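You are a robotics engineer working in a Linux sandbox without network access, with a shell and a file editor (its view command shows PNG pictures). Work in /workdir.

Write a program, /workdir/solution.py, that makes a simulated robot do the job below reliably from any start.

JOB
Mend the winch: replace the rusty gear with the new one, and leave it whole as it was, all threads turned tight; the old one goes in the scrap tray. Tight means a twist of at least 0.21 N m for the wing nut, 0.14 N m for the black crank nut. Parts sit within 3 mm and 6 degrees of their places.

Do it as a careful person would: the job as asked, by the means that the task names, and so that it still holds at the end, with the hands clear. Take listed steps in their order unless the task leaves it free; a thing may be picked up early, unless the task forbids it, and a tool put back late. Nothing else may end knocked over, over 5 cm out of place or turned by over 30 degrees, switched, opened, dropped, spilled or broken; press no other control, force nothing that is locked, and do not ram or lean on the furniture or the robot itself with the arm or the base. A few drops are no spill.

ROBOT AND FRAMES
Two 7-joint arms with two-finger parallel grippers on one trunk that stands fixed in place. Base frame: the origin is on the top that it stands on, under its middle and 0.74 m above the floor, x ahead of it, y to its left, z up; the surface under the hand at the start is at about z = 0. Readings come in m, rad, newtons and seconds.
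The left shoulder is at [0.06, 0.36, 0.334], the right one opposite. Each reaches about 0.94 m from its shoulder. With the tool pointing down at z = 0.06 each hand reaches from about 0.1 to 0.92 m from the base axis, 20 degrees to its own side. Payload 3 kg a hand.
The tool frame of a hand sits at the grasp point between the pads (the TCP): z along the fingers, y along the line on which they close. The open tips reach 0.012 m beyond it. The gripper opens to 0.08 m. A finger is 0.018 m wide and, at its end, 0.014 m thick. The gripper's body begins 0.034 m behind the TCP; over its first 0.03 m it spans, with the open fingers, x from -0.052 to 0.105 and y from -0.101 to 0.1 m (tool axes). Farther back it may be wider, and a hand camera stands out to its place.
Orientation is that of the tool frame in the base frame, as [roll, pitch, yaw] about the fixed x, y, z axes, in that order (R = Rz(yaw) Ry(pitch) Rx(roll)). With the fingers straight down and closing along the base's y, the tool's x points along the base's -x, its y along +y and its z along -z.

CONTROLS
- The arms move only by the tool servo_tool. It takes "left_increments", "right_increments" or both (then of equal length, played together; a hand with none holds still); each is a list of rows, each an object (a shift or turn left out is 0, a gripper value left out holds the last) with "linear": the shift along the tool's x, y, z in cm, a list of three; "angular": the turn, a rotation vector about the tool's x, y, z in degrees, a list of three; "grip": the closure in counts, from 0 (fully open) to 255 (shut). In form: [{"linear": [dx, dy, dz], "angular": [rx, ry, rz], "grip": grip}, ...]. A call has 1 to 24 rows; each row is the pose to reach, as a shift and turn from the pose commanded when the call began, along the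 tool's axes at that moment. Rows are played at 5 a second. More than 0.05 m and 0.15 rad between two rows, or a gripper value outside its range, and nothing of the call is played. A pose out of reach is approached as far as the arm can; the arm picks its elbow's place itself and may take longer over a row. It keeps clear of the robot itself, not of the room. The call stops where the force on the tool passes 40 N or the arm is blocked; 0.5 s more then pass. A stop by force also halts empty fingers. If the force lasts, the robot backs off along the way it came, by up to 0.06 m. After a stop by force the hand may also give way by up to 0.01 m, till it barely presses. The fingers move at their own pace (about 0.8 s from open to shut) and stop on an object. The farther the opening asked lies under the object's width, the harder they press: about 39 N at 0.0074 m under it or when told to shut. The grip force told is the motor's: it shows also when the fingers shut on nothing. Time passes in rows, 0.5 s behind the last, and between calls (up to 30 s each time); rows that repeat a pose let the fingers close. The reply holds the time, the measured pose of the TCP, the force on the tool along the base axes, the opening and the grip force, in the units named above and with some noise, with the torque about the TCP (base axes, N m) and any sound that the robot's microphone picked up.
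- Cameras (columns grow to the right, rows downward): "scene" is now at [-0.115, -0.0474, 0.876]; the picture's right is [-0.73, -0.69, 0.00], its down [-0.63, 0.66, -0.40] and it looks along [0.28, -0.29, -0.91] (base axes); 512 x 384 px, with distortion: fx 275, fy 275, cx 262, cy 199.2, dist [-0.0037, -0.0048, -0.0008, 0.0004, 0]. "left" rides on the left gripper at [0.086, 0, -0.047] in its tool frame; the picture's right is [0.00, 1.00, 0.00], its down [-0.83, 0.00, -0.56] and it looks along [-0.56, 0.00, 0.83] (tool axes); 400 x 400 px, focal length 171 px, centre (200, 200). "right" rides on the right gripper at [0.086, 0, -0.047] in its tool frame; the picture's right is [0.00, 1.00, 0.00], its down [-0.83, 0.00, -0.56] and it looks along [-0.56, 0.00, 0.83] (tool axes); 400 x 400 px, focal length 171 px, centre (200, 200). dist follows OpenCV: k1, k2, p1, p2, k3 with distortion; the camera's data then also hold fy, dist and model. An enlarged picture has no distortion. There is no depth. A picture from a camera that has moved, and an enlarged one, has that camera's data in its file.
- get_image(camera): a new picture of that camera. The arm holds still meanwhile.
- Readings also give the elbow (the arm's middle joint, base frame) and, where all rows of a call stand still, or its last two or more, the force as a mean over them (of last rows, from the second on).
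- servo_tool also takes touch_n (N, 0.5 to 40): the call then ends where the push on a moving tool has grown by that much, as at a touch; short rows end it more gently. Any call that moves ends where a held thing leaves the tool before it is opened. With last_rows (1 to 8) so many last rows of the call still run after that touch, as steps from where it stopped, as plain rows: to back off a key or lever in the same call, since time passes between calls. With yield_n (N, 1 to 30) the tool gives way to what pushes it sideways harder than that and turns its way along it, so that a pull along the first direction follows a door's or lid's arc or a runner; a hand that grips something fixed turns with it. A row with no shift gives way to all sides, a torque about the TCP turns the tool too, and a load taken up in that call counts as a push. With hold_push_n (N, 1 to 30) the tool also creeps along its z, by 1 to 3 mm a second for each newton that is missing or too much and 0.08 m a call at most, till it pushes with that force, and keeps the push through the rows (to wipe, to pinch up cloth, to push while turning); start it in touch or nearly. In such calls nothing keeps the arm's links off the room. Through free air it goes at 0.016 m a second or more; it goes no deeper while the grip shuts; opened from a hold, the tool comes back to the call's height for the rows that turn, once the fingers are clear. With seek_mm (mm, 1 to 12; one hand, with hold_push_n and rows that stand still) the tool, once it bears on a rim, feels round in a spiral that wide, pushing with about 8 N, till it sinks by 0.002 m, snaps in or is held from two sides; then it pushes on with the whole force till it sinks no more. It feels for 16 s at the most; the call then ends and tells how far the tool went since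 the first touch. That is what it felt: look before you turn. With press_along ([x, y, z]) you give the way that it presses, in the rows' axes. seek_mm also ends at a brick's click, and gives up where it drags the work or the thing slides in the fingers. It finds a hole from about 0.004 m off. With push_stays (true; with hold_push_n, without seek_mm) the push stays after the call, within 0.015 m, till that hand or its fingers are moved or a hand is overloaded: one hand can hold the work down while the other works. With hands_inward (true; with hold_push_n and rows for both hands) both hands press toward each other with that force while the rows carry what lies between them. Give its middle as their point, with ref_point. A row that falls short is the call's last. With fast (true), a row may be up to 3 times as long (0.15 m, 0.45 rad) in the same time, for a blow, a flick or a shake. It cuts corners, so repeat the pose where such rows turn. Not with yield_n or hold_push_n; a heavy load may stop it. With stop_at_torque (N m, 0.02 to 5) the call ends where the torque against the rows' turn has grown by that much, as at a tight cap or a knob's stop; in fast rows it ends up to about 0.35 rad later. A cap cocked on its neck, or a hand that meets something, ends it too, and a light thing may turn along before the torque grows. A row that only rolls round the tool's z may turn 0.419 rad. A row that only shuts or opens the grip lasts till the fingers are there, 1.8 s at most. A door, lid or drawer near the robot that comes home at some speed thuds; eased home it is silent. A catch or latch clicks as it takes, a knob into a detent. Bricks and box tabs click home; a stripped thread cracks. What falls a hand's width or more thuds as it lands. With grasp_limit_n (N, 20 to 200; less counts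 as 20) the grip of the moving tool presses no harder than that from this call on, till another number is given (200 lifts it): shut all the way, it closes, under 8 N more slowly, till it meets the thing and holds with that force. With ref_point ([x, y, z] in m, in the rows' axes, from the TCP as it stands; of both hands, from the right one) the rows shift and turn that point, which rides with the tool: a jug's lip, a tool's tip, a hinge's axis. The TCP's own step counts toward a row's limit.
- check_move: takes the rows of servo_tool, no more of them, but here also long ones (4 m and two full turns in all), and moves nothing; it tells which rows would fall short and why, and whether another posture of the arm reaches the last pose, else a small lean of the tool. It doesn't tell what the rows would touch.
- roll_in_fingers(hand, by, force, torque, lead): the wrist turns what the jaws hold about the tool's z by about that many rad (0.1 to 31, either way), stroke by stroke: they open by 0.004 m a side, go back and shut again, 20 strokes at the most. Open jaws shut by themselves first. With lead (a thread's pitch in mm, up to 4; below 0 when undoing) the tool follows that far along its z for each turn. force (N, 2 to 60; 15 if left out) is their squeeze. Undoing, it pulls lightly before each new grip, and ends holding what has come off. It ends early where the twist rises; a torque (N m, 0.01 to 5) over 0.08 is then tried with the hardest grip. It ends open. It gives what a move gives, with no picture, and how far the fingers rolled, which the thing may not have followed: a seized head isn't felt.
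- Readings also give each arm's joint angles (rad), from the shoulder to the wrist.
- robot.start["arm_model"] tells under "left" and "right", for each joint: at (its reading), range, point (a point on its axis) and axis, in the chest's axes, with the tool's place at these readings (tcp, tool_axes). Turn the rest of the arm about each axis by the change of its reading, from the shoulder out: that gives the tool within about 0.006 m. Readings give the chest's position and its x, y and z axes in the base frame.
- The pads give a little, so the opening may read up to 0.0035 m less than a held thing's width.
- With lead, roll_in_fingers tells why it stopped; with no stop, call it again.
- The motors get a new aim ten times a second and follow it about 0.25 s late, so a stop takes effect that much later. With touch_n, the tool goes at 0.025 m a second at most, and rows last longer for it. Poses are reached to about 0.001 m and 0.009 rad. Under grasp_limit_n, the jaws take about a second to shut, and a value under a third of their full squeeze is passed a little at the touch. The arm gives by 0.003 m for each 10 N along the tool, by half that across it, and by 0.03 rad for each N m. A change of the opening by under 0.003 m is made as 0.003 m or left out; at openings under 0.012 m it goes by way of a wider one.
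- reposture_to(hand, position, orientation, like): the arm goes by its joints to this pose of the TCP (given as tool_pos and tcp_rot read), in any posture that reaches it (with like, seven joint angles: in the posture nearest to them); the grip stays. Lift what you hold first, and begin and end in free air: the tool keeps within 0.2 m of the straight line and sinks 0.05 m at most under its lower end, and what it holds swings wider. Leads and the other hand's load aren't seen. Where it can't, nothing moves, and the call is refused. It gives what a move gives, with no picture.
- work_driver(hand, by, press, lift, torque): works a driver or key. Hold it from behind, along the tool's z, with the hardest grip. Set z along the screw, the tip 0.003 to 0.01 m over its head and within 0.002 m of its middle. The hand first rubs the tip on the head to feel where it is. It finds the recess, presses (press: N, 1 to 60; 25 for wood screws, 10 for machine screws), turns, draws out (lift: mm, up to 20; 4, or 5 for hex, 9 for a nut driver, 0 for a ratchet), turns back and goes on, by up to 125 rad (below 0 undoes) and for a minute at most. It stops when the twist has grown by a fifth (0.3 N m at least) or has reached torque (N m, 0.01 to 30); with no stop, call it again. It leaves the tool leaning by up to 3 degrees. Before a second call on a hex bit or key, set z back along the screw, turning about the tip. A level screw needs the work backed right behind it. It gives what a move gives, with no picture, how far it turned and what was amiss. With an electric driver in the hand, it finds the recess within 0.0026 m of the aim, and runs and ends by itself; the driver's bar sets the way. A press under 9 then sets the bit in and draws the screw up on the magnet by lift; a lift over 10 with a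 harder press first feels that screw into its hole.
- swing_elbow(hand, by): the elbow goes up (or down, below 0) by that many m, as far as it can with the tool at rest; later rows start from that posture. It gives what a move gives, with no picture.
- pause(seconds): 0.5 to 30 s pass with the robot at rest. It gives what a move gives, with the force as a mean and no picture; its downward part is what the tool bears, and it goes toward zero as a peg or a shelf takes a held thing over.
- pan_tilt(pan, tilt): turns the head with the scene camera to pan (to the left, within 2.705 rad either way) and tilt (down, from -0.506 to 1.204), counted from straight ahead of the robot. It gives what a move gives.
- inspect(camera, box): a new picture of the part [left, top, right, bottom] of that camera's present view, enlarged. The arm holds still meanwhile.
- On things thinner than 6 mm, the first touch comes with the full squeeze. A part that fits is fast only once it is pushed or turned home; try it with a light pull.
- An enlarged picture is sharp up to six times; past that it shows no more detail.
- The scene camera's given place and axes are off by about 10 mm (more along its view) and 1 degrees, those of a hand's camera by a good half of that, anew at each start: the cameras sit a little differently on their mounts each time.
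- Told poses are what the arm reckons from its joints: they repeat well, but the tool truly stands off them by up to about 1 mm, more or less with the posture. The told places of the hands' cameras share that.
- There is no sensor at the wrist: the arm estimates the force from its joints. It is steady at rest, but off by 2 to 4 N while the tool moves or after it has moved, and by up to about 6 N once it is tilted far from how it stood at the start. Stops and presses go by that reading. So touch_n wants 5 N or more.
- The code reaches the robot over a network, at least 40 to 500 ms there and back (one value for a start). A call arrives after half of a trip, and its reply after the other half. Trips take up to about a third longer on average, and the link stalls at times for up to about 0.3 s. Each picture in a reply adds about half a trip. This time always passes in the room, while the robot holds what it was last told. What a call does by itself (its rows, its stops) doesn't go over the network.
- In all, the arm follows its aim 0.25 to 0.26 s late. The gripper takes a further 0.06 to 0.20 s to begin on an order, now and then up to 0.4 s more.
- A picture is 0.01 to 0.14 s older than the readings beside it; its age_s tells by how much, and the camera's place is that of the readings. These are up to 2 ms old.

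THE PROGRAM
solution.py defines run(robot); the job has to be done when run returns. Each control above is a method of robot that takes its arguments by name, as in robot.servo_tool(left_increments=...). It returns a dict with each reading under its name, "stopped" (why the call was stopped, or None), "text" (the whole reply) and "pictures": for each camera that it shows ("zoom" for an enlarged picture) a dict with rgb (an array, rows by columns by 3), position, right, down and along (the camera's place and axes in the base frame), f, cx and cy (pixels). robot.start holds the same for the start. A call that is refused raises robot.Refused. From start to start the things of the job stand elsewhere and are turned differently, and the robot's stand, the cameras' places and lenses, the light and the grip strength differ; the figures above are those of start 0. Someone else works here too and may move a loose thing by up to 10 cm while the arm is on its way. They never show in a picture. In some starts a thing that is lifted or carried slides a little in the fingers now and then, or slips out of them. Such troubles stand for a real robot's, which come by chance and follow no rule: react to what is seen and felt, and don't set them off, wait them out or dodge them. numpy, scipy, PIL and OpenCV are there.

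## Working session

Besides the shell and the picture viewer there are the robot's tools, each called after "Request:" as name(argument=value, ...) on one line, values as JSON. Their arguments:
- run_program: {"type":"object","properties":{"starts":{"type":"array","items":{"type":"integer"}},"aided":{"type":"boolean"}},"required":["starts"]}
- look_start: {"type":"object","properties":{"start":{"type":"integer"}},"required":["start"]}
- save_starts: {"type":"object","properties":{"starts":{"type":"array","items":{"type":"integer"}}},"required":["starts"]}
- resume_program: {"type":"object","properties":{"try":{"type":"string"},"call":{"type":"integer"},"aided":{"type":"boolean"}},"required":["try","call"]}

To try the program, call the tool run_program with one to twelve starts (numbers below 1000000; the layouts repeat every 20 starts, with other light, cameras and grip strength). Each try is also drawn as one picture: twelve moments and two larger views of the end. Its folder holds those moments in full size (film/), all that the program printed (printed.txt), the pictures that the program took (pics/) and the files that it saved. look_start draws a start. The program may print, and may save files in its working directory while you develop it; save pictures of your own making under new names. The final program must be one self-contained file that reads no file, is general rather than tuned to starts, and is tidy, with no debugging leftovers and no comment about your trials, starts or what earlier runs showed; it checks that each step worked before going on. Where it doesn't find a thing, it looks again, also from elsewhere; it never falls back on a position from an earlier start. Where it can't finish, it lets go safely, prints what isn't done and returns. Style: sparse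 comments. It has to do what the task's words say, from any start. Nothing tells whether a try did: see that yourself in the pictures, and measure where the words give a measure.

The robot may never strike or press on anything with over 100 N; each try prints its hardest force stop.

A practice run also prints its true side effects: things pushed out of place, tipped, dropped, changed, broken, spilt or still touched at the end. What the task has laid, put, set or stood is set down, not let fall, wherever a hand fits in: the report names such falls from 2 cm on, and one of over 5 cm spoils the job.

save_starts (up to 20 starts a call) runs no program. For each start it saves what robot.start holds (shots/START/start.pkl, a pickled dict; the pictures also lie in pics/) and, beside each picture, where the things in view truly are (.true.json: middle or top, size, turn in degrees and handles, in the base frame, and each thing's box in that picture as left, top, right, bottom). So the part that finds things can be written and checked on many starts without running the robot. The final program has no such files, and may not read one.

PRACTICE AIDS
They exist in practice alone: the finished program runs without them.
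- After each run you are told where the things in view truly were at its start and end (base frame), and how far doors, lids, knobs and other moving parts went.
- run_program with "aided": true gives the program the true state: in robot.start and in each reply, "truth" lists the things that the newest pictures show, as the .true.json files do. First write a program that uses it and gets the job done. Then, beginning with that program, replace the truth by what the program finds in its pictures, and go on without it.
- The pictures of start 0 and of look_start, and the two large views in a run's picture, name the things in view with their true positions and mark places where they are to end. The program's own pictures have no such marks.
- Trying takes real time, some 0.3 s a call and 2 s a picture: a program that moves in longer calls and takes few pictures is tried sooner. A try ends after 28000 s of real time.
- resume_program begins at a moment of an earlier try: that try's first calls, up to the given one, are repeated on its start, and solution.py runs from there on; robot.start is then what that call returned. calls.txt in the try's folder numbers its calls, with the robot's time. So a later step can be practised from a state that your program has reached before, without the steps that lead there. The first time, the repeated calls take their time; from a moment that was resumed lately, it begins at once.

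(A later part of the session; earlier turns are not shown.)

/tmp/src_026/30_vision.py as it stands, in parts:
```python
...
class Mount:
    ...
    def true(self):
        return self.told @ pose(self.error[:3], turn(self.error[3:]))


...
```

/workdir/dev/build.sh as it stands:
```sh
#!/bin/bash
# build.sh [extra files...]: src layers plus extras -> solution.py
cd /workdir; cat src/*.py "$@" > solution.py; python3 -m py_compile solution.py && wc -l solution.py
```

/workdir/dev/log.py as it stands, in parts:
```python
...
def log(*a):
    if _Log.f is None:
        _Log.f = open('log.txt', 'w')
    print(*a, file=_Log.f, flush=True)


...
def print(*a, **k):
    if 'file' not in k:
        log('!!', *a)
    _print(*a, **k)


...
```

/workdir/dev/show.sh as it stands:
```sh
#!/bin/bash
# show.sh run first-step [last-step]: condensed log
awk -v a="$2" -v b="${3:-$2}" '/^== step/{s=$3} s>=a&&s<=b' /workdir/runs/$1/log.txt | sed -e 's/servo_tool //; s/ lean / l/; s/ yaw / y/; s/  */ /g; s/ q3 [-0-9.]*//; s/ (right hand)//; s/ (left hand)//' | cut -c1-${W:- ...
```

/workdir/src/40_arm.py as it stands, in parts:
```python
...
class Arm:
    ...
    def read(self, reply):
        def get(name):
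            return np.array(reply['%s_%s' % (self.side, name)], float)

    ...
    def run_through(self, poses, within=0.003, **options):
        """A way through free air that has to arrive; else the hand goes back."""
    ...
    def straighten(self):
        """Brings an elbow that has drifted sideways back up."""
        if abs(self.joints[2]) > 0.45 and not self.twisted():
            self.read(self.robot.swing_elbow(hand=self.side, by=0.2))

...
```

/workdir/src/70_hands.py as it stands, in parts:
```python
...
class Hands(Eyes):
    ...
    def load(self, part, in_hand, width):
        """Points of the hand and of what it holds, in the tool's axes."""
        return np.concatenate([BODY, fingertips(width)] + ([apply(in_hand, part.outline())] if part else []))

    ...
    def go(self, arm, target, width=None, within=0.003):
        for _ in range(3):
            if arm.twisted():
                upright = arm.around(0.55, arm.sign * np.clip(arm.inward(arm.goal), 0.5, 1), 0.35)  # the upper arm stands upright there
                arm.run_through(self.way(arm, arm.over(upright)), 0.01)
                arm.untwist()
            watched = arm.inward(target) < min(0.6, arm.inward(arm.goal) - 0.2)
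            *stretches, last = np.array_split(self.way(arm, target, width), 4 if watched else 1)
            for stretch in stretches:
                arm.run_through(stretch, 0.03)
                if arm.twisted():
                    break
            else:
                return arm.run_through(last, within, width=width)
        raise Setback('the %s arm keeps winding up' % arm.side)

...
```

```bash
cd /workdir; python3 - <<'EOF'
def sub(f,a,b,n=1):
    s=open(f).read(); assert s.count(a)>=1,(f,a); open(f,'w').write(s.replace(a,b,n))
sub('src/70_hands.py','''                arm.run_through(stretch, 0.03)
''','''                arm.run_through(stretch, 0.03)
                arm.straighten()
''')
EOF
dev/build.sh dev/log.py
```

```text
1940 solution.py
```

Request:
run_program(starts=[120,126,127,129,135,138], aided=true)

```text
start 120: the program ran to its end; ended at 1217 s after 640 calls; force stops 0; side effects: none; picture: runs/030_start120/film.png
truly, at the start (base frame, m): winch frame middle [0.201, -0.168, 0.055], turned -136.0 degrees; new gear middle [0.354, -0.372, 0.044], turned -142.0 degrees; winch cover plate middle [0.201, -0.168, 0.06], turned -136.0 degrees; winch crank middle [0.204, -0.214, 0.106], turned -136.0 degrees; wing nut middle [0.255, -0.115, 0.067], turned -136.0 degrees; wing nut middle [0.146, -0.221, 0.067], turned -136.0 degrees; black crank nut middle [0.18, -0.188, 0.108], turned -136.0 degrees; winch scrap top [0.384, -0.506, 0.004], turned -118.0 degrees; leaflet middle [0.597, -0.23, 0.133], turned -87.0 degrees; scrap tray middle [0.384, -0.506, 0.018], turned -118.0 degrees; oil can middle [0.63, 0.18, 0.093], turned -75.0 degrees; wire brush middle [0.62, -0.72, 0.02], turned -98.0 degrees
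truly, at the end (base frame, m): winch frame middle [0.203, -0.165, 0.055], turned -136.0 degrees; new gear middle [0.182, -0.185, 0.056], turned -138.0 degrees; winch cover plate middle [0.204, -0.165, 0.06], turned -135.0 degrees; winch crank middle [0.206, -0.211, 0.106], turned -139.0 degrees; wing nut middle [0.258, -0.112, 0.067], turned -50.0 degrees; wing nut middle [0.149, -0.218, 0.067], turned -84.0 degrees; black crank nut middle [0.183, -0.185, 0.108], turned 35.0 degrees; rusty gear middle [0.384, -0.505, 0.048], turned -178.0 degrees; winch scrap top [0.384, -0.506, 0.004], turned -118.0 degrees; scrap tray middle [0.384, -0.506, 0.018], turned -118.0 degrees; oil can middle [0.63, 0.18, 0.093], turned -75.0 degrees
Trying again: the fingers missed the wing nut
The winch is mended.
steps 17

start 126: the program ran to its end; ended at 1319 s after 623 calls; force stops 0; side effects: none; picture: runs/030_start126/film.png
truly, at the start (base frame, m): winch frame middle [0.212, -0.198, 0.055], turned -115.0 degrees; new gear middle [0.437, -0.259, 0.044], turned -150.0 degrees; winch cover plate middle [0.212, -0.198, 0.06], turned -115.0 degrees; winch crank middle [0.232, -0.239, 0.106], turned -115.0 degrees; wing nut middle [0.244, -0.128, 0.067], turned -115.0 degrees; wing nut middle [0.18, -0.267, 0.067], turned -115.0 degrees; black crank nut middle [0.2, -0.224, 0.108], turned -115.0 degrees; winch scrap top [0.329, -0.464, 0.004], turned -132.0 degrees; leaflet middle [0.617, -0.241, 0.133], turned -89.0 degrees; oil can middle [0.63, 0.18, 0.093], turned -75.0 degrees; scrap tray middle [0.329, -0.464, 0.018], turned -132.0 degrees
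truly, at the end (base frame, m): winch frame middle [0.217, -0.195, 0.055], turned -114.0 degrees; new gear middle [0.205, -0.222, 0.056], turned -116.0 degrees; winch cover plate middle [0.217, -0.196, 0.06], turned -114.0 degrees; winch crank middle [0.236, -0.237, 0.106], turned -117.0 degrees; wing nut middle [0.248, -0.126, 0.067], turned -43.0 degrees; black crank nut middle [0.205, -0.222, 0.108], turned -124.0 degrees; rusty gear middle [0.354, -0.458, 0.048], turned 168.0 degrees; winch scrap top [0.329, -0.464, 0.004], turned -132.0 degrees; scrap tray middle [0.329, -0.464, 0.018], turned -132.0 degrees; oil can middle [0.63, 0.18, 0.093], turned -75.0 degrees
The winch is mended.
steps 17

start 127: the program ran to its end; ended at 1138 s after 587 calls; force stops 0; side effects: none; picture: runs/030_start127/film.png
truly, at the start (base frame, m): winch frame middle [0.324, 0.105, 0.055], turned -76.0 degrees; new gear middle [0.181, -0.246, 0.044], turned -129.0 degrees; winch cover plate middle [0.324, 0.105, 0.06], turned -76.0 degrees; winch crank middle [0.365, 0.085, 0.106], turned -76.0 degrees; wing nut middle [0.306, 0.179, 0.067], turned -76.0 degrees; wing nut middle [0.342, 0.031, 0.067], turned -76.0 degrees; black crank nut middle [0.331, 0.077, 0.108], turned -76.0 degrees; rusty gear middle [0.331, 0.077, 0.056], turned -76.0 degrees; winch scrap top [0.317, -0.123, 0.004], turned 164.0 degrees; leaflet middle [0.556, -0.039, 0.133], turned -83.0 degrees; oil can middle [0.63, 0.38, 0.093], turned -75.0 degrees; scrap tray middle [0.317, -0.123, 0.018], turned 164.0 degrees
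truly, at the end (base frame, m): winch frame middle [0.323, 0.104, 0.055], turned -77.0 degrees; new gear middle [0.329, 0.076, 0.056], turned -136.0 degrees; winch cover plate middle [0.322, 0.104, 0.06], turned -77.0 degrees; winch crank middle [0.363, 0.084, 0.106], turned -77.0 degrees; wing nut middle [0.305, 0.178, 0.067], turned -17.0 degrees; wing nut middle [0.34, 0.03, 0.068], turned -22.0 degrees; black crank nut middle [0.329, 0.075, 0.108], turned -65.0 degrees; rusty gear middle [0.317, -0.122, 0.048], turned -76.0 degrees; winch scrap top [0.317, -0.123, 0.004], turned 164.0 degrees; oil can middle [0.63, 0.38, 0.093], turned -75.0 degrees; wire brush middle [0.62, -0.52, 0.02], turned -98.0 degrees
The winch is mended.
steps 17

start 129: the program ran to its end; ended at 1086 s after 593 calls; force stops 0; side effects: none; picture: runs/030_start129/film.png
truly, at the start (base frame, m): winch frame middle [0.29, 0.096, 0.055], turned -83.0 degrees; new gear middle [0.148, 0.059, 0.044], turned -73.0 degrees; winch cover plate middle [0.29, 0.096, 0.06], turned -83.0 degrees; winch crank middle [0.329, 0.072, 0.106], turned -83.0 degrees; wing nut middle [0.28, 0.172, 0.067], turned -83.0 degrees; black crank nut middle [0.294, 0.067, 0.108], turned -83.0 degrees; winch scrap top [0.182, -0.165, 0.004], turned -3.0 degrees; leaflet middle [0.52, -0.038, 0.133], turned -86.0 degrees; oil can middle [0.58, 0.43, 0.093], turned -75.0 degrees
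truly, at the end (base frame, m): winch frame middle [0.289, 0.095, 0.055], turned -82.0 degrees; new gear middle [0.292, 0.067, 0.056], turned -82.0 degrees; winch cover plate middle [0.288, 0.095, 0.06], turned -82.0 degrees; winch crank middle [0.327, 0.071, 0.106], turned -83.0 degrees; wing nut middle [0.278, 0.17, 0.067], turned -10.0 degrees; wing nut middle [0.299, 0.02, 0.067], turned -23.0 degrees; black crank nut middle [0.293, 0.066, 0.108], turned -69.0 degrees; rusty gear middle [0.205, -0.151, 0.048], turned -123.0 degrees; winch scrap top [0.182, -0.165, 0.004], turned -3.0 degrees; wire brush middle [0.57, -0.47, 0.02], turned -98.0 degrees
The winch is mended.
steps 17

start 135: the program ran to its end; ended at 1203 s after 610 calls; force stops 0; side effects: none; picture: runs/030_start135/film.png
truly, at the start (base frame, m): winch frame middle [0.249, -0.122, 0.055], turned -87.0 degrees; new gear middle [0.415, -0.196, 0.044], turned 175.0 degrees; winch cover plate middle [0.249, -0.122, 0.06], turned -87.0 degrees; winch crank middle [0.286, -0.149, 0.106], turned -87.0 degrees; wing nut middle [0.245, -0.046, 0.067], turned -87.0 degrees; wing nut middle [0.254, -0.197, 0.067], turned -87.0 degrees; black crank nut middle [0.251, -0.151, 0.108], turned -87.0 degrees; winch scrap top [0.291, -0.532, 0.004], turned -129.0 degrees; leaflet middle [0.608, -0.185, 0.133], turned -90.0 degrees; scrap tray middle [0.291, -0.532, 0.018], turned -129.0 degrees; oil can middle [0.63, 0.23, 0.093], turned -75.0 degrees
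truly, at the end (base frame, m): winch frame middle [0.255, -0.114, 0.055], turned -89.0 degrees; new gear middle [0.255, -0.143, 0.056], turned 150.0 degrees; winch cover plate middle [0.254, -0.114, 0.06], turned -89.0 degrees; winch crank middle [0.29, -0.143, 0.106], turned -91.0 degrees; wing nut middle [0.253, -0.038, 0.068], turned -41.0 degrees; wing nut middle [0.256, -0.19, 0.067], turned -57.0 degrees; black crank nut middle [0.255, -0.143, 0.108], turned -84.0 degrees; rusty gear middle [0.301, -0.542, 0.048], turned -130.0 degrees; winch scrap top [0.291, -0.533, 0.004], turned -129.0 degrees; scrap tray middle [0.291, -0.533, 0.018], turned -129.0 degrees; oil can middle [0.63, 0.23, 0.093], turned -75.0 degrees; wire brush middle [0.62, -0.67, 0.02], turned -98.0 degrees
Trying again: the wing nut is not where it was
The winch is mended.
steps 17

start 138: the program ran to its end; ended at 64 s after 34 calls; force stops 8, the hardest at 60 N; side effects: none; picture: runs/030_start138/film.png
truly, at the start (base frame, m): winch frame middle [0.121, -0.142, 0.055], turned -10.0 degrees; new gear middle [0.236, -0.359, 0.044], turned 143.0 degrees; winch cover plate middle [0.121, -0.142, 0.06], turned -10.0 degrees; winch crank middle [0.156, -0.113, 0.106], turned -10.0 degrees; black crank nut middle [0.15, -0.148, 0.108], turned -10.0 degrees; leaflet middle [0.413, -0.246, 0.133], turned -95.0 degrees; oil can middle [0.48, 0.13, 0.093], turned -75.0 degrees; scrap tray middle [0.181, -0.546, 0.018], turned -83.0 degrees
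truly, at the end (base frame, m): winch frame middle [0.121, -0.142, 0.055], turned -10.0 degrees; new gear middle [0.236, -0.359, 0.044], turned 143.0 degrees; winch cover plate middle [0.121, -0.142, 0.06], turned -10.0 degrees; winch crank middle [0.156, -0.113, 0.106], turned -10.0 degrees; wing nut middle [0.046, -0.128, 0.067], turned -10.0 degrees; black crank nut middle [0.15, -0.148, 0.108], turned -10.0 degrees; rusty gear middle [0.15, -0.147, 0.056], turned -10.0 degrees; winch scrap top [0.181, -0.546, 0.004], turned -83.0 degrees; oil can middle [0.48, 0.13, 0.093], turned -75.0 degrees; scrap tray middle [0.181, -0.546, 0.018], turned -83.0 degrees; wire brush middle [0.47, -0.77, 0.02], turned -98.0 degrees
Trying again: the left arm met something on its way
Trying again: the left arm met something on its way
Trying again: the left arm met something on its way
Trying again: the left arm met something on its way
Trying again: the left arm met something on its way
Trying again: the left arm met something on its way
Trying again: the left arm met something on its way
Trying again: the left arm met something on its way
Stopped: too many setbacks. Not done: make room, measure the winch, take the black nut off, take the crank off, take the wing nut off, take the wing nut off, take the cover plate off, scrap the rusty gear, fit the new gear, fit the cover plate, fit the wing nut, fit the wing nut, fit the crank, fit the black nut, put the winch back, clear the hands.
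steps 2
```

```bash
cd /workdir; W=230 dev/show.sh 030_start138 1 2 | grep -v "^ T" | tail -42
```

```text
!! Trying again: the left arm met something on its way
 > recover
 > slide_winch 
 > choose winch 
 plan ('left', '[83.0 0.0 59.0] y180.0 l28.6', '[244.1 93.1 -0.0] yaw -10.3 lean 0.0')
 > grasp left winch 
 #27 left_=4 t57 [504.0 173.4 328.5] y-64.5 l1.2 f[-4. -0. 2.] tq 0.13 w 79.9 q7 -0.09 q2 0.88 ey 0.55 STOP row 2: the force on the tool passed its limit at 44 N (the readings are from after the stop); the commanded pose is now th
!! Trying again: the left arm met something on its way
 > recover
 > slide_winch 
 > choose winch 
 plan ('left', '[83.0 0.0 59.0] y180.0 l28.6', '[244.1 93.1 -0.0] yaw -10.3 lean 0.0')
 > grasp left winch 
 #28 left_=4 t58 [504.6 168.0 327.9] y-64.2 l1.6 f[-5. -1. 1.] tq 0.11 w 79.9 q7 -0.07 q2 0.87 ey 0.55 STOP row 2: the force on the tool passed its limit at 50 N (the readings are from after the stop); the commanded pose is now th
!! Trying again: the left arm met something on its way
 > recover
 > slide_winch 
 > choose winch 
 plan ('left', '[83.0 0.0 59.0] y180.0 l28.6', '[244.1 93.1 -0.0] yaw -10.3 lean 0.0')
 > grasp left winch 
 #29 left_=4 t59 [505.1 163.0 328.0] y-63.6 l1.9 f[-4. -0. 2.] tq 0.11 w 79.9 q7 -0.06 q2 0.86 ey 0.54 STOP row 2: the force on the tool passed its limit at 49 N (the readings are from after the stop); the commanded pose is now th
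!! Trying again: the left arm met something on its way
 > recover
 > slide_winch 
 > choose winch 
 plan ('left', '[83.0 0.0 59.0] y180.0 l28.6', '[244.1 93.1 -0.0] yaw -10.3 lean 0.0')
 > grasp left winch 
 #30 left_=4 t60 [505.7 157.2 328.2] y-63.1 l2.3 f[-4. 1. 1.] tq 0.07 w 79.9 q7 -0.04 q2 0.85 ey 0.54 STOP row 2: the force on the tool passed its limit at 42 N (the readings are from after the stop); the commanded pose is now the
!! Trying again: the left arm met something on its way
 > recover
 > slide_winch 
 > choose winch 
 plan ('left', '[83.0 0.0 59.0] y180.0 l28.6', '[244.1 93.1 -0.0] yaw -10.3 lean 0.0')
 > grasp left winch 
 #31 left_=3 t61 [505.7 155.1 328.3] y-63.1 l2.2 f[-4. -1. 2.] tq -0.07 w 79.9 q7 -0.04 q2 0.84 ey 0.54 STOP row 2: the force on the tool passed its limit at 58 N (the readings are from after the stop); the commanded pose is now t
!! Trying again: the left arm met something on its way
 > give_up
 #32 right=1 t62 [304.0 -611.3 330.4] y-0.5 l0.1 f[ 1. -0. -0.] tq -0.02 w 79.9 q7 -0.63 q2 -0.64 ey -0.32
 #33 left_=1 t63 [505.6 155.1 328.3] y-63.2 l2.2 f[-4. -0. 2.] tq -0.04 w 79.9 q7 -0.04 q2 0.84 ey 0.54
 #34 left_=1 t64 [505.3 155.4 329.1] y-63.2 l2.1 f[-4. -1. 1.] tq -0.01 w 79.9 q7 -0.04 q2 0.84 ey 0.54
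!! Stopped: too many setbacks. Not done: make room, measure the winch, take the black nut off, take the crank off, take the wing nut off, take the wing nut off, take the cover plate off, scrap the rusty gear, fit the new gear, fit
!! steps 2
```

View /workdir/runs/030_start138/film.png

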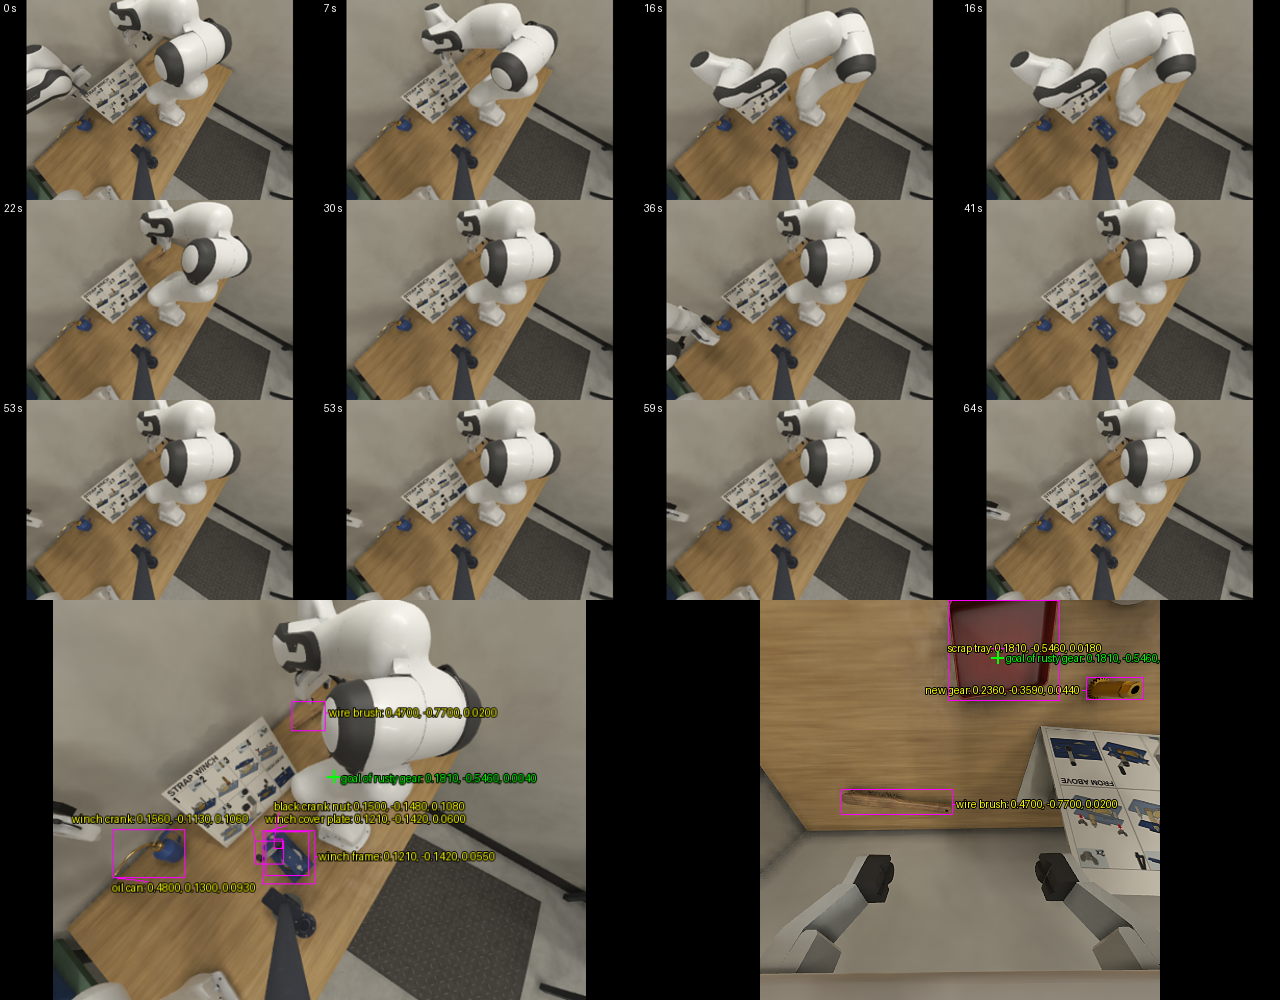

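```bash
cd /workdir; W=200 dev/show.sh 030_start138 1 2 | grep -v "^ T" | head -42; grep -h "oil can middle" -r /dev/null; python3 - <<'EOF'
import json,glob
for k in range(20):
    import pickle
    s=pickle.load(open('/workdir/shots/%d/start.pkl'%k,'rb'))
    things={}
    for f in glob.glob('/workdir/shots/%d/pics/*.true.json'%k)+glob.glob('/workdir/shots/%d/*.true.json'%k):
        j=json.load(open(f))
        for t in (j if isinstance(j,list) else j.get('things',[])):
            things[t['name']]=t.get('centre') or t.get('top')
    print(k,{n[:7]:v[:2] for n,v in things.items() if n in('oil can','leaflet','wire brush','winch frame')}, [round(x,2) for x in s['left_tool_pos']],[round(x,2) for x in s['right_tool_pos']])
EOF
```

```text
== step 1 survey after call 0
 #1 right=5 t2 [396.3 -410.3 329.4] y36.7 l0.2 f[ 0. -2. -0.] tq 0.19 w 79.9 q7 -0.80 q2 -0.66 ey -0.34
 #2 left_=1 t2 [479.8 -70.6 330.2] y-0.1 l0.2 f[-2. -0. 1.] tq -0.01 w 79.9 q7 1.05 q2 0.38 ey 0.32
 #3 left_=17 t7 [395.6 411.9 329.5] y-36.3 l0.1 f[-1. 0. 1.] tq 0.04 w 79.9 q7 0.00 q2 1.25 ey 0.64
 #4 right=13 t10 [396.6 -410.7 330.1] y-57.4 l0.2 f[0. 0. 0.] tq 0.18 w 79.9 q7 0.65 q2 -0.70 ey -0.27
 #6 get_image camer=right
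 #7 right=20 t16 [310.7 -101.8 329.4] y90.2 l0.3 f[ 1. -2. 0.] tq 0.22 w 79.9 q7 -0.96 q2 -0.62 ey -0.38
 #9 get_image camer=right
 #10 right=19 t22 [304.2 -611.6 329.7] y74.4 l0.1 f[ 1. 0. -1.] tq 0.17 w 79.9 q7 -1.78 q2 -0.71 ey -0.36
 #12 get_image camer=right
 #13 right=11 t26 [304.2 -611.5 330.1] y-0.8 l0.1 f[ 1. -1. -1.] tq -0.09 w 79.9 q7 -0.63 q2 -0.64 ey -0.32
 #14 left_=13 t30 [396.2 410.5 330.2] y57.6 l0.0 f[0. 1. 1.] tq -0.18 w 79.9 q7 1.42 q2 0.95 ey 0.56
 #16 get_image camer=left
 #17 left_=20 t36 [310.3 101.8 329.9] y-90.2 l0.2 f[-2. 0. 0.] tq -0.09 w 79.9 q7 -0.17 q2 0.95 ey 0.56
 #19 get_image camer=left
 #20 left_=11 t40 [405.8 413.1 329.8] y-74.4 l0.2 f[-1. -2. 2.] tq -0.16 w 79.9 q7 -0.59 q2 1.37 ey 0.66
 #22 get_image camer=left
 #23 left_=6 t43 [405.9 412.6 329.5] y-36.0 l0.3 f[-2. -0. -1.] tq -0.13 w 79.9 q7 0.01 q2 1.24 ey 0.64
 match n3034 [119.1 -144.4 -0.0] y-10.3 l0.0 q 0.68 (10.9s)
 match n228 [234.4 -358.8 -0.0] y22.7 l0.0 q 0.71 (0.8s)
 match n372 [180.6 -546.2 0.0] y97.2 l0.0 q 0.64 (1.5s)
== step 2 make_room after call 23
 > slide_winch 
 > choose winch 
 plan ('left', '[83.0 0.0 59.0] y180.0 l28.6', '[244.1 93.1 -0.0] yaw -10.3 lean 0.0')
 > grasp left winch 
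 #24 left_=12 t53 [502.4 190.7 329.6] y-65.7 l0.1 f[-2. 0. 2.] tq 0.01 w 79.9 q7 -0.13 q2 0.91 ey 0.56 STOP row 10: the force on the tool passed its limit at 40 N (the readings are from after the stop
!! Trying again: the left arm met something on its way
 > recover
 > slide_winch 
 > choose winch 
 plan ('left', '[83.0 0.0 59.0] y180.0 l28.6', '[244.1 93.1 -0.0] yaw -10.3 lean 0.0')
 > grasp left winch 
 #25 left_=4 t54 [502.7 182.3 328.7] y-65.4 l1.1 f[ 0. -1. -0.] tq -0.02 w 79.9 q7 -0.11 q2 0.90 ey 0.56 STOP row 2: the force on the tool passed its limit at 60 N (the readings are from after the sto
!! Trying again: the left arm met something on its way
 > recover
 > slide_winch 
 > choose winch 
 plan ('left', '[83.0 0.0 59.0] y180.0 l28.6', '[244.1 93.1 -0.0] yaw -10.3 lean 0.0')
 > grasp left winch 
 #26 left_=4 t55 [503.8 176.8 328.5] y-65.0 l1.4 f[-3. 0. 2.] tq -0.04 w 79.9 q7 -0.10 q2 0.89 ey 0.56 STOP row 2: the force on the tool passed its limit at 46 N (the readings are from after the stop)
!! Trying again: the left arm met something on its way
0 {'winch f': [0.201, -0.168], 'leaflet': [0.597, -0.23], 'oil can': [0.63, 0.18]} [0.49, -0.01, 0.35] [0.45, -0.49, 0.38]
1 {'winch f': [0.261, -0.226], 'leaflet': [0.491, -0.352], 'oil can': [0.58, 0.13]} [0.48, -0.06, 0.37] [0.36, -0.4, 0.33]
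2 {'winch f': [0.313, -0.315], 'leaflet': [0.594, -0.271], 'oil can': [0.63, 0.18], 'wire br': [0.62, -0.72]} [0.6, -0.09, 0.33] [0.41, -0.56, 0.3]
3 {'winch f': [0.294, 0.166], 'oil can': [0.63, 0.58], 'leaflet': [0.599, 0.17]} [0.51, 0.44, 0.27] [0.48, 0.03, 0.31]
4 {'winch f': [0.263, 0.213], 'leaflet': [0.473, 0.249], 'oil can': [0.63, 0.58]} [0.47, 0.52, 0.34] [0.48, 0.03, 0.27]
5 {'winch f': [0.337, 0.196], 'leaflet': [0.557, 0.156], 'oil can': [0.63, 0.58], 'wire br': [0.62, -0.32]} [0.42, 0.54, 0.37] [0.67, -0.0, 0.3]
6 {'winch f': [0.212, -0.198], 'leaflet': [0.617, -0.241], 'oil can': [0.63, 0.18], 'wire br': [0.62, -0.72]} [0.48, -0.02, 0.32] [0.43, -0.51, 0.29]
7 {'winch f': [0.324, 0.105], 'oil can': [0.63, 0.38], 'leaflet': [0.556, -0.039]} [0.54, 0.42, 0.27] [0.67, -0.17, 0.28]
8 {'winch f': [0.316, -0.208], 'leaflet': [0.528, -0.206], 'oil can': [0.58, 0.18], 'wire br': [0.57, -0.72]} [0.63, -0.04, 0.28] [0.36, -0.45, 0.27]
9 {'winch f': [0.29, 0.096], 'leaflet': [0.52, -0.038], 'oil can': [0.58, 0.43]} [0.52, 0.41, 0.3] [0.58, -0.12, 0.3]
10 {'winch f': [0.34, 0.05], 'leaflet': [0.601, 0.009], 'oil can': [0.63, 0.38], 'wire br': [0.62, -0.52]} [0.6, 0.3, 0.37] [0.56, -0.21, 0.27]
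11 {'winch f': [0.236, 0.117], 'leaflet': [0.592, -0.148], 'oil can': [0.63, 0.38]} [0.48, 0.47, 0.33] [0.67, -0.05, 0.27]
12 {'winch f': [0.239, 0.015], 'leaflet': [0.59, -0.085], 'oil can': [0.63, 0.28]} [0.51, 0.08, 0.35] [0.41, -0.32, 0.29]
13 {'winch f': [0.213, 0.085], 'leaflet': [0.501, 0.188], 'oil can': [0.63, 0.58], 'wire br': [0.62, -0.32]} [0.49, 0.45, 0.33] [0.53, -0.03, 0.28]
14 {'winch f': [0.28, 0.259], 'leaflet': [0.545, 0.156], 'oil can': [0.63, 0.58]} [0.45, 0.51, 0.38] [0.56, 0.07, 0.34]
15 {'winch f': [0.249, -0.122], 'leaflet': [0.608, -0.185], 'oil can': [0.63, 0.23], 'wire br': [0.62, -0.67]} [0.52, -0.04, 0.28] [0.47, -0.49, 0.31]
16 {'winch f': [0.305, 0.074], 'leaflet': [0.589, -0.09], 'oil can': [0.63, 0.38]} [0.47, 0.25, 0.3] [0.54, -0.12, 0.36]
17 {'winch f': [0.297, 0.178], 'leaflet': [0.585, 0.08]} [0.32, 0.47, 0.37] [0.48, 0.07, 0.36]
18 {'winch f': [0.121, -0.142], 'leaflet': [0.413, -0.246], 'oil can': [0.48, 0.13], 'wire br': [0.47, -0.77]} [0.48, -0.02, 0.37] [0.46, -0.49, 0.31]
19 {'winch f': [0.207, -0.067], 'leaflet': [0.532, -0.236], 'oil can': [0.58, 0.18], 'wire br': [0.57, -0.72]} [0.56, -0.06, 0.34] [0.39, -0.49, 0.29]
```

```bash
cd /workdir; grep -E "^  #(1|2|3|14|17|20|23|24) " runs/030_start138/log.txt | cut -c1-170; for r in runs/030_start1*; do echo $r $(grep -c reposture $r/log.txt) $(grep -E "^  #[1-4] servo" $r/log.txt | grep -oE "(left|right)|q3 [-0-9.]+|q2 [-0-9.]+" | tr '\n' ' '); done; python3 - <<'EOF'
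import pickle,glob,numpy as np
np.set_printoptions(precision=2,suppress=True)
for d in sorted(glob.glob('/workdir/shots/*'),key=lambda d:int(d.split('/')[-1])):
    s=pickle.load(open(d+'/start.pkl','rb'))
    print(d.split('/')[-1],np.array(s['left_joint angles'])[:5],np.array(s['left_tool_pos']),np.array(s['right_joint angles'])[:5],np.array(s['right_tool_pos']))
EOF
```

```text
  #1 servo_tool right=5 t2 [396.3 -410.3 329.4] yaw 36.7 lean 0.2 f[ 0. -2. -0.] tq 0.19 w 79.9 q3 0.02 q7 -0.80 q2 -0.66 ey -0.34
  #2 servo_tool left_=1 t2 [479.8 -70.6 330.2] yaw -0.1 lean 0.2 f[-2. -0.  1.] tq -0.01 w 79.9 q3 1.19 q7 1.05 q2 0.38 ey 0.32
  #3 servo_tool left_=17 t7 [395.6 411.9 329.5] yaw -36.3 lean 0.1 f[-1.  0.  1.] tq 0.04 w 79.9 q3 2.20 q7 0.00 q2 1.25 ey 0.64
  #14 servo_tool left_=13 t30 [396.2 410.5 330.2] yaw 57.6 lean 0.0 f[0. 1. 1.] tq -0.18 w 79.9 q3 2.35 q7 1.42 q2 0.95 ey 0.56
  #17 servo_tool left_=20 t36 [310.3 101.8 329.9] yaw -90.2 lean 0.2 f[-2.  0.  0.] tq -0.09 w 79.9 q3 2.26 q7 -0.17 q2 0.95 ey 0.56
  #20 servo_tool left_=11 t40 [405.8 413.1 329.8] yaw -74.4 lean 0.2 f[-1. -2.  2.] tq -0.16 w 79.9 q3 2.16 q7 -0.59 q2 1.37 ey 0.66
  #23 servo_tool left_=6 t43 [405.9 412.6 329.5] yaw -36.0 lean 0.3 f[-2. -0. -1.] tq -0.13 w 79.9 q3 2.18 q7 0.01 q2 1.24 ey 0.64
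  #24 servo_tool left_=12 t53 [502.4 190.7 329.6] yaw -65.7 lean 0.1 f[-2.  0.  2.] tq 0.01 w 79.9 q3 1.92 q7 -0.13 q2 0.91 ey 0.56 STOP row 10 (left hand): the force on 
runs/030_start120 0 right q3 0.01 q2 -0.61 right q3 0.10 q2 -0.67 left q3 0.07 q2 0.21 left q3 -0.38 q2 -0.71
runs/030_start126 0 right q3 0.06 q2 -0.66 left q3 0.57 q2 0.34 left q3 -0.02 q2 -0.66 right q3 0.40 q2 -0.71
runs/030_start127 0 right q3 -0.34 q2 -0.70 left q3 0.01 q2 -0.28 left q3 -0.09 q2 -0.67 right q3 -0.01 q2 -0.66
runs/030_start129 0 right q3 -0.34 q2 -0.70 left q3 -0.16 q2 -0.67 right q3 -0.01 q2 -0.66
runs/030_start135 0 right q3 0.06 q2 -0.66 left q3 -0.34 q2 -0.70 right q3 0.38 q2 -0.71
runs/030_start138 0 right q3 0.02 q2 -0.66 left q3 1.19 q2 0.38 left q3 2.20 q2 1.25 right q3 0.34 q2 -0.70
0 [ 0.64  0.04  0.08  1.97 -0.  ] [ 0.49 -0.01  0.35] [-0.31 -0.44 -0.01  2.4   0.  ] [ 0.45 -0.49  0.38]
1 [ 0.75  0.13  0.04  1.81 -0.01] [ 0.48 -0.06  0.37] [-0.13 -0.79 -0.01  2.77 -0.01] [ 0.36 -0.4   0.33]
2 [ 0.65  0.49  0.06  1.38 -0.03] [ 0.6  -0.09  0.33] [-0.53 -0.42  0.02  2.58  0.01] [ 0.41 -0.56  0.3 ]
3 [-0.18 -0.2   0.01  2.47  0.  ] [0.51 0.44 0.27] [ 0.65  0.1   0.09  2.01 -0.01] [0.48 0.03 0.31]
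4 [-0.35 -0.34 -0.02  2.4  -0.01] [0.47 0.52 0.34] [ 0.65  0.14  0.1   2.05 -0.02] [0.48 0.03 0.27]
5 [-0.47 -0.49  0.01  2.47  0.01] [0.42 0.54 0.37] [ 0.49  0.53  0.05  1.41 -0.03] [ 0.67 -0.    0.3 ]
6 [ 0.66  0.08  0.08  2.   -0.01] [ 0.48 -0.02  0.32] [-0.42 -0.41  0.02  2.6   0.01] [ 0.43 -0.51  0.29]
7 [-0.12 -0.13 -0.01  2.38 -0.  ] [0.54 0.42 0.27] [ 0.23  0.32  0.09  1.78 -0.03] [ 0.67 -0.17  0.28]
8 [ 0.56  0.49  0.07  1.51 -0.04] [ 0.63 -0.04  0.28] [ 0.11 -0.74 -0.41  2.85 -0.33] [ 0.36 -0.45  0.27]
9 [-0.12 -0.23  0.01  2.4   0.  ] [0.52 0.41 0.3 ] [ 0.35  0.1   0.08  2.04 -0.01] [ 0.58 -0.12  0.3 ]
10 [ 0.08 -0.04  0.02  2.02  0.  ] [0.6  0.3  0.37] [ 0.21  0.    0.08  2.23 -0.  ] [ 0.56 -0.21  0.27]
11 [-0.26 -0.33  0.01  2.43  0.  ] [0.48 0.47 0.33] [ 0.1   0.51  0.46  1.57 -0.24] [ 0.67 -0.05  0.27]
12 [ 0.41 -0.06  0.14  2.1   0.01] [0.51 0.08 0.35] [ 0.05 -0.58  0.06  2.75  0.04] [ 0.41 -0.32  0.29]
13 [-0.23 -0.3   0.01  2.41  0.  ] [0.49 0.45 0.33] [ 0.52  0.14  0.09  2.04 -0.01] [ 0.53 -0.03  0.28]
14 [-0.36 -0.41 -0.01  2.38 -0.01] [0.45 0.51 0.38] [ 0.63  0.32  0.09  1.61 -0.03] [0.56 0.07 0.34]
15 [ 0.65  0.24  0.07  1.9  -0.02] [ 0.52 -0.04  0.28] [-0.34 -0.34  0.02  2.49  0.01] [ 0.47 -0.49  0.31]
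16 [-0.02 -0.36  0.26  2.52  0.11] [0.47 0.25 0.3 ] [ 0.39 -0.04  0.08  2.04  0.  ] [ 0.54 -0.12  0.36]
17 [-0.38 -0.9  -0.02  2.73 -0.02] [0.32 0.47 0.37] [ 0.1   0.2   0.76  1.79 -0.15] [0.48 0.07 0.36]
18 [ 0.64  0.03  0.08  1.92 -0.  ] [ 0.48 -0.02  0.37] [-0.33 -0.36  0.01  2.52  0.  ] [ 0.46 -0.49  0.31]
19 [ 0.59  0.31  0.13  1.63 -0.04] [ 0.56 -0.06  0.34] [-0.4  -0.55  0.02  2.72  0.01] [ 0.39 -0.49  0.29]
```

```bash
cd /workdir; n=$(grep -n '^!! Trying' runs/030_start120/log.txt | head -1 | cut -d: -f1); sed -n "$((n-9)),$((n+8))p" runs/030_start120/log.txt | sed -e 's/servo_tool //; s/  */ /g' | cut -c1-210; echo; n=$(grep -n '^!! Trying' runs/030_start135/log.txt | head -1 | cut -d: -f1); sed -n "$((n-7)),$((n+60))p" runs/030_start135/log.txt | grep -v "match n.* q 0.[0-3]" | sed -e 's/servo_tool //; s/  */ /g' | cut -c1-150 | head -40
```

```text
 #462 left_=3 touch=6 t875 [181.7 -126.4 91.9] yaw -31.4 lean 0.3 f[-1. -1. 1.] tq 0.03 w 2.4 q3 0.31 q7 0.95 q2 0.33 ey 0.20
 #463 left_=3 touch=5 t876 [181.9 -125.8 87.9] yaw -31.4 lean 0.4 f[-2. -4. -2.] tq 0.11 w 2.4 q3 0.31 q7 0.96 q2 0.33 ey 0.20 STOP row 3 (left hand): touch; line
 T winch cover plate [0.236, -0.072, 0.06] y-134.0 t0 z0.054
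 T wing nut [0.289, -0.018, 0.067] y-49.0 t0 z0.058 & [0.182, -0.126, 0.074] y-31.0 t0 z0.064
 #464 left_=17 t880 [180.2 -125.0 87.8] yaw 148.1 lean 0.2 f[-4. -3. 1.] tq 0.03 w 2.4 q3 0.87 q7 -1.85 q2 0.52 ey 0.23
 #465 left_=2 t881 [180.6 -124.5 89.0] yaw 148.1 lean 0.4 f[-3. -6. -9.] tq -0.09 w 2.4 q3 0.88 q7 -1.85 q2 0.51 ey 0.23
 #466 left_=2 t882 [180.6 -123.9 90.0] yaw 148.2 lean 0.4 f[ -2. -4. -10.] tq -0.16 w 2.4 q3 0.88 q7 -1.86 q2 0.51 ey 0.23
 #467 left_=1 t884 [179.7 -124.1 87.9] yaw 148.1 lean 0.3 f[-4. 2. 2.] tq -0.04 w 2.4 q3 0.88 q7 -1.85 q2 0.52 ey 0.23
 #468 left_=15 t887 [182.4 -125.0 89.6] yaw -31.5 lean 0.3 f[-0. -0. 1.] tq 0.03 w 13.4 q3 0.35 q7 0.95 q2 0.33 ey 0.20
!! Trying again: the fingers missed the wing nut
 > recover
 #469 left_=1 t888 [182.4 -124.9 89.5] yaw -31.5 lean 0.3 f[-1. -0. 1.] tq 0.04 w 19.4 q3 0.35 q7 0.95 q2 0.33 ey 0.20
 #470 left_=2 t890 [182.0 -125.0 134.6] yaw -31.6 lean 0.3 f[ 0. -1. 0.] tq 0.02 w 19.4 q3 0.41 q7 0.89 q2 0.21 ey 0.23
 > grasp left wing nut 
 #471 left_=1 t891 [180.7 -125.6 134.3] yaw -31.0 lean 0.3 f[-0. -1. 0.] tq 0.13 w 16.4 q3 0.41 q7 0.91 q2 0.22 ey 0.23
 #473 inspect camer=left box=[153, 67, 399, 313]
 T winch frame [0.235, -0.071, 0.055] y-135.0 t0 z0.0
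 T winch cover plate [0.236, -0.071, 0.06] y-135.0 t0 z0.054

 match n298 [250.6 59.9 0.0] yaw -90.1 lean 0.0 q 0.82 (0.1s)
 #373 left_=1 t719 [250.1 59.8 135.2] yaw -90.0 lean 0.3 f[-2. 0. -0.] tq 0.02 w 17.1 q3 0.01 q7 -0.58 q2 -0.15 ey 0.33
 #374 left_=3 t720 [250.4 60.4 48.2] yaw -90.1 lean 0.4 f[-2. 1. -0.] tq 0.15 w 17.1 q3 0.02 q7 -0.58 q2 0.20 ey 0.24
 #376 inspect camer=left box=[139, 182, 256, 299]
 T wing nut [0.337, 0.034, 0.01] y-79.0 t0 z0.0 & [0.39, -0.299, 0.01] y-150.0 t0 z0.0
!! Trying again: the wing nut is not where it was
 > recover
 #377 left_=1 t723 [250.5 60.5 48.5] yaw -90.0 lean 0.3 f[-2. 1. -0.] tq 0.15 w 23.1 q3 0.02 q7 -0.58 q2 0.20 ey 0.24
 #378 left_=3 t724 [249.4 60.2 135.0] yaw -90.0 lean 0.3 f[-1. -0. -0.] tq 0.09 w 23.1 q3 0.04 q7 -0.58 q2 -0.15 ey 0.33
 > find wing nut
 #379 left_=3 t726 [248.6 59.6 200.1] yaw -102.7 lean 0.2 f[-2. 0. -0.] tq -0.06 w 23.1 q3 -0.05 q7 -0.76 q2 -0.36 ey 0.39
 > on_seat left wing nut
 > guesses left wing nut 0.1200
 #381 inspect camer=left box=[98, 28, 297, 227]
 #383 inspect camer=left box=[166, 122, 232, 188]
 #385 inspect camer=left box=[229, 130, 295, 196]
 match n298 [337.2 32.9 0.0] yaw 100.7 lean 0.0 q 0.75 (0.2s)
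 match n298 [334.8 37.2 18.8] yaw 2.8 lean 178.7 q 0.48 (0.4s)
 #386 left_=14 t739 [248.9 60.0 199.8] yaw -5.4 lean 0.3 f[-1. 0. -1.] tq 0.08 w 23.1 q3 0.28 q7 0.81 q2 -0.38 ey 0.37
 > on_seat left wing nut
 > second_look left wing nut 
 #388 inspect camer=left box=[155, 174, 221, 240]
 match n298 [337.2 32.9 0.0] yaw 100.7 lean 0.0 q 0.50 (0.2s)
 match n298 [336.9 33.5 1.1] yaw 100.9 lean 0.4 q 0.72 (0.2s)
 second 0.76 [337.2 32.9 0.0] yaw 100.7 lean 0.0
 > start_thread wing nut
 > choose wing nut 
 plan ('left', '[0.0 0.0 24.0] yaw 180.0 lean 0.0', '[252.4 -37.4 58.0] yaw 91.4 lean 0.0')
 > grasp left wing nut 
 #389 left_=11 t744 [336.6 32.5 135.4] yaw -79.4 lean 0.4 f[-2. 0. -0.] tq 0.10 w 17.1 q3 0.17 q7 -0.50 q2 0.04 ey 0.29
 #391 inspect camer=left box=[161, 142, 236, 217]
 match n298 [337.2 33.3 0.0] yaw 100.9 lean 0.0 q 0.78 (0.1s)
 #392 left_=1 t747 [336.5 32.2 135.7] yaw -79.2 lean 0.4 f[-1. 1. -0.] tq 0.08 w 17.1 q3 0.17 q7 -0.49 q2 0.03 ey 0.29
 #393 left_=3 t748 [336.6 33.3 49.5] yaw -79.2 lean 0.4 f[-1. -0. 2.] tq 0.05 w 17.1 q3 0.08 q7 -0.42 q2 0.30 ey 0.24
 #395 inspect camer=left box=[140, 181, 256, 297]
 match n298 [336.9 33.6 0.0] yaw 101.3 lean 0.0 q 0.74 (0.1s)
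 #396 left_=1 t751 [336.4 33.3 49.7] yaw -78.7 lean 0.4 f[-1. 1. 1.] tq 0.10 w 17.1 q3 0.07 q7 -0.41 q2 0.30 ey 0.23
 #397 left_=5 touch=8 t752 [336.5 33.0 24.6] yaw -78.7 lean 0.4 f[-2. -0. -2.] tq 0.11 w 17.1 q3 0.05 q7 -0.39 q2 0.38 ey 0.22
 #398 left_=1 t754 [336.5 33.0 24.7] yaw -78.7 lean 0.4 f[-2. -0. -2.] tq 0.11 w 2.4 q3 0.05 q7 -0.39 q2 0.38 ey 0.22
 > lift left wing nut
```

```bash
cd /workdir; cat > dev/sum.sh <<'EOF'
#!/bin/bash
# sum.sh run-prefix: one block per run
for r in /workdir/runs/$1*; do
 echo "$(basename $r) tw: $(grep -E '^     twist|^== step' $r/log.txt | awk '/^==/{if(t)printf "%s ",t; t=""} /twist/{t=$2"@"$4} END{print t}') wig $(grep -c '> wiggle' $r/log.txt) rep $(grep -c reposture $r/log.txt) slid $(grep -c 'slid True' $r/log.txt)/$(grep -c 'SLID?' $r/log.txt) short $(grep -c 'fall short' $r/log.txt) minq $(grep -A1 -E 'inspect' $r/log.txt | grep -oE 'q 0\.[0-9]+' | sort | head -3 | tr -d 'q' | tr '\n' ' ') $(grep -o 'hardest press.*' $r/log.txt | tail -1) $(grep -oE 'limit at [0-9]+ N' $r/log.txt | tr '\n' ' ')"
done
EOF
chmod +x dev/sum.sh; dev/sum.sh 030
```

```text
030_start120 tw: 0.39@-41 0.69@-41 0.54@-6  wig 0 rep 0 slid 0/3 short 8 minq  0.60  0.61  0.61   
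030_start126 tw: 0.38@-37 0.57@-51 0.23@-17  wig 1 rep 0 slid 0/3 short 8 minq  0.56  0.65  0.67   
030_start127 tw: 0.44@-26 0.34@-31 0.22@-1  wig 0 rep 0 slid 0/7 short 26 minq  0.53  0.60  0.69   
030_start129 tw: 0.52@-32 0.51@-35 0.41@-5  wig 0 rep 0 slid 0/0 short 10 minq  0.63  0.65  0.65   
030_start135 tw: 0.41@-22 0.43@-37 0.43@-3  wig 0 rep 0 slid 2/4 short 10 minq  0.00  0.36  0.48   
030_start138 tw:  wig 0 rep 0 slid 0/0 short 0 minq   limit at 40 N limit at 60 N limit at 46 N limit at 44 N limit at 50 N limit at 49 N limit at 42 N limit at 58 N 
```

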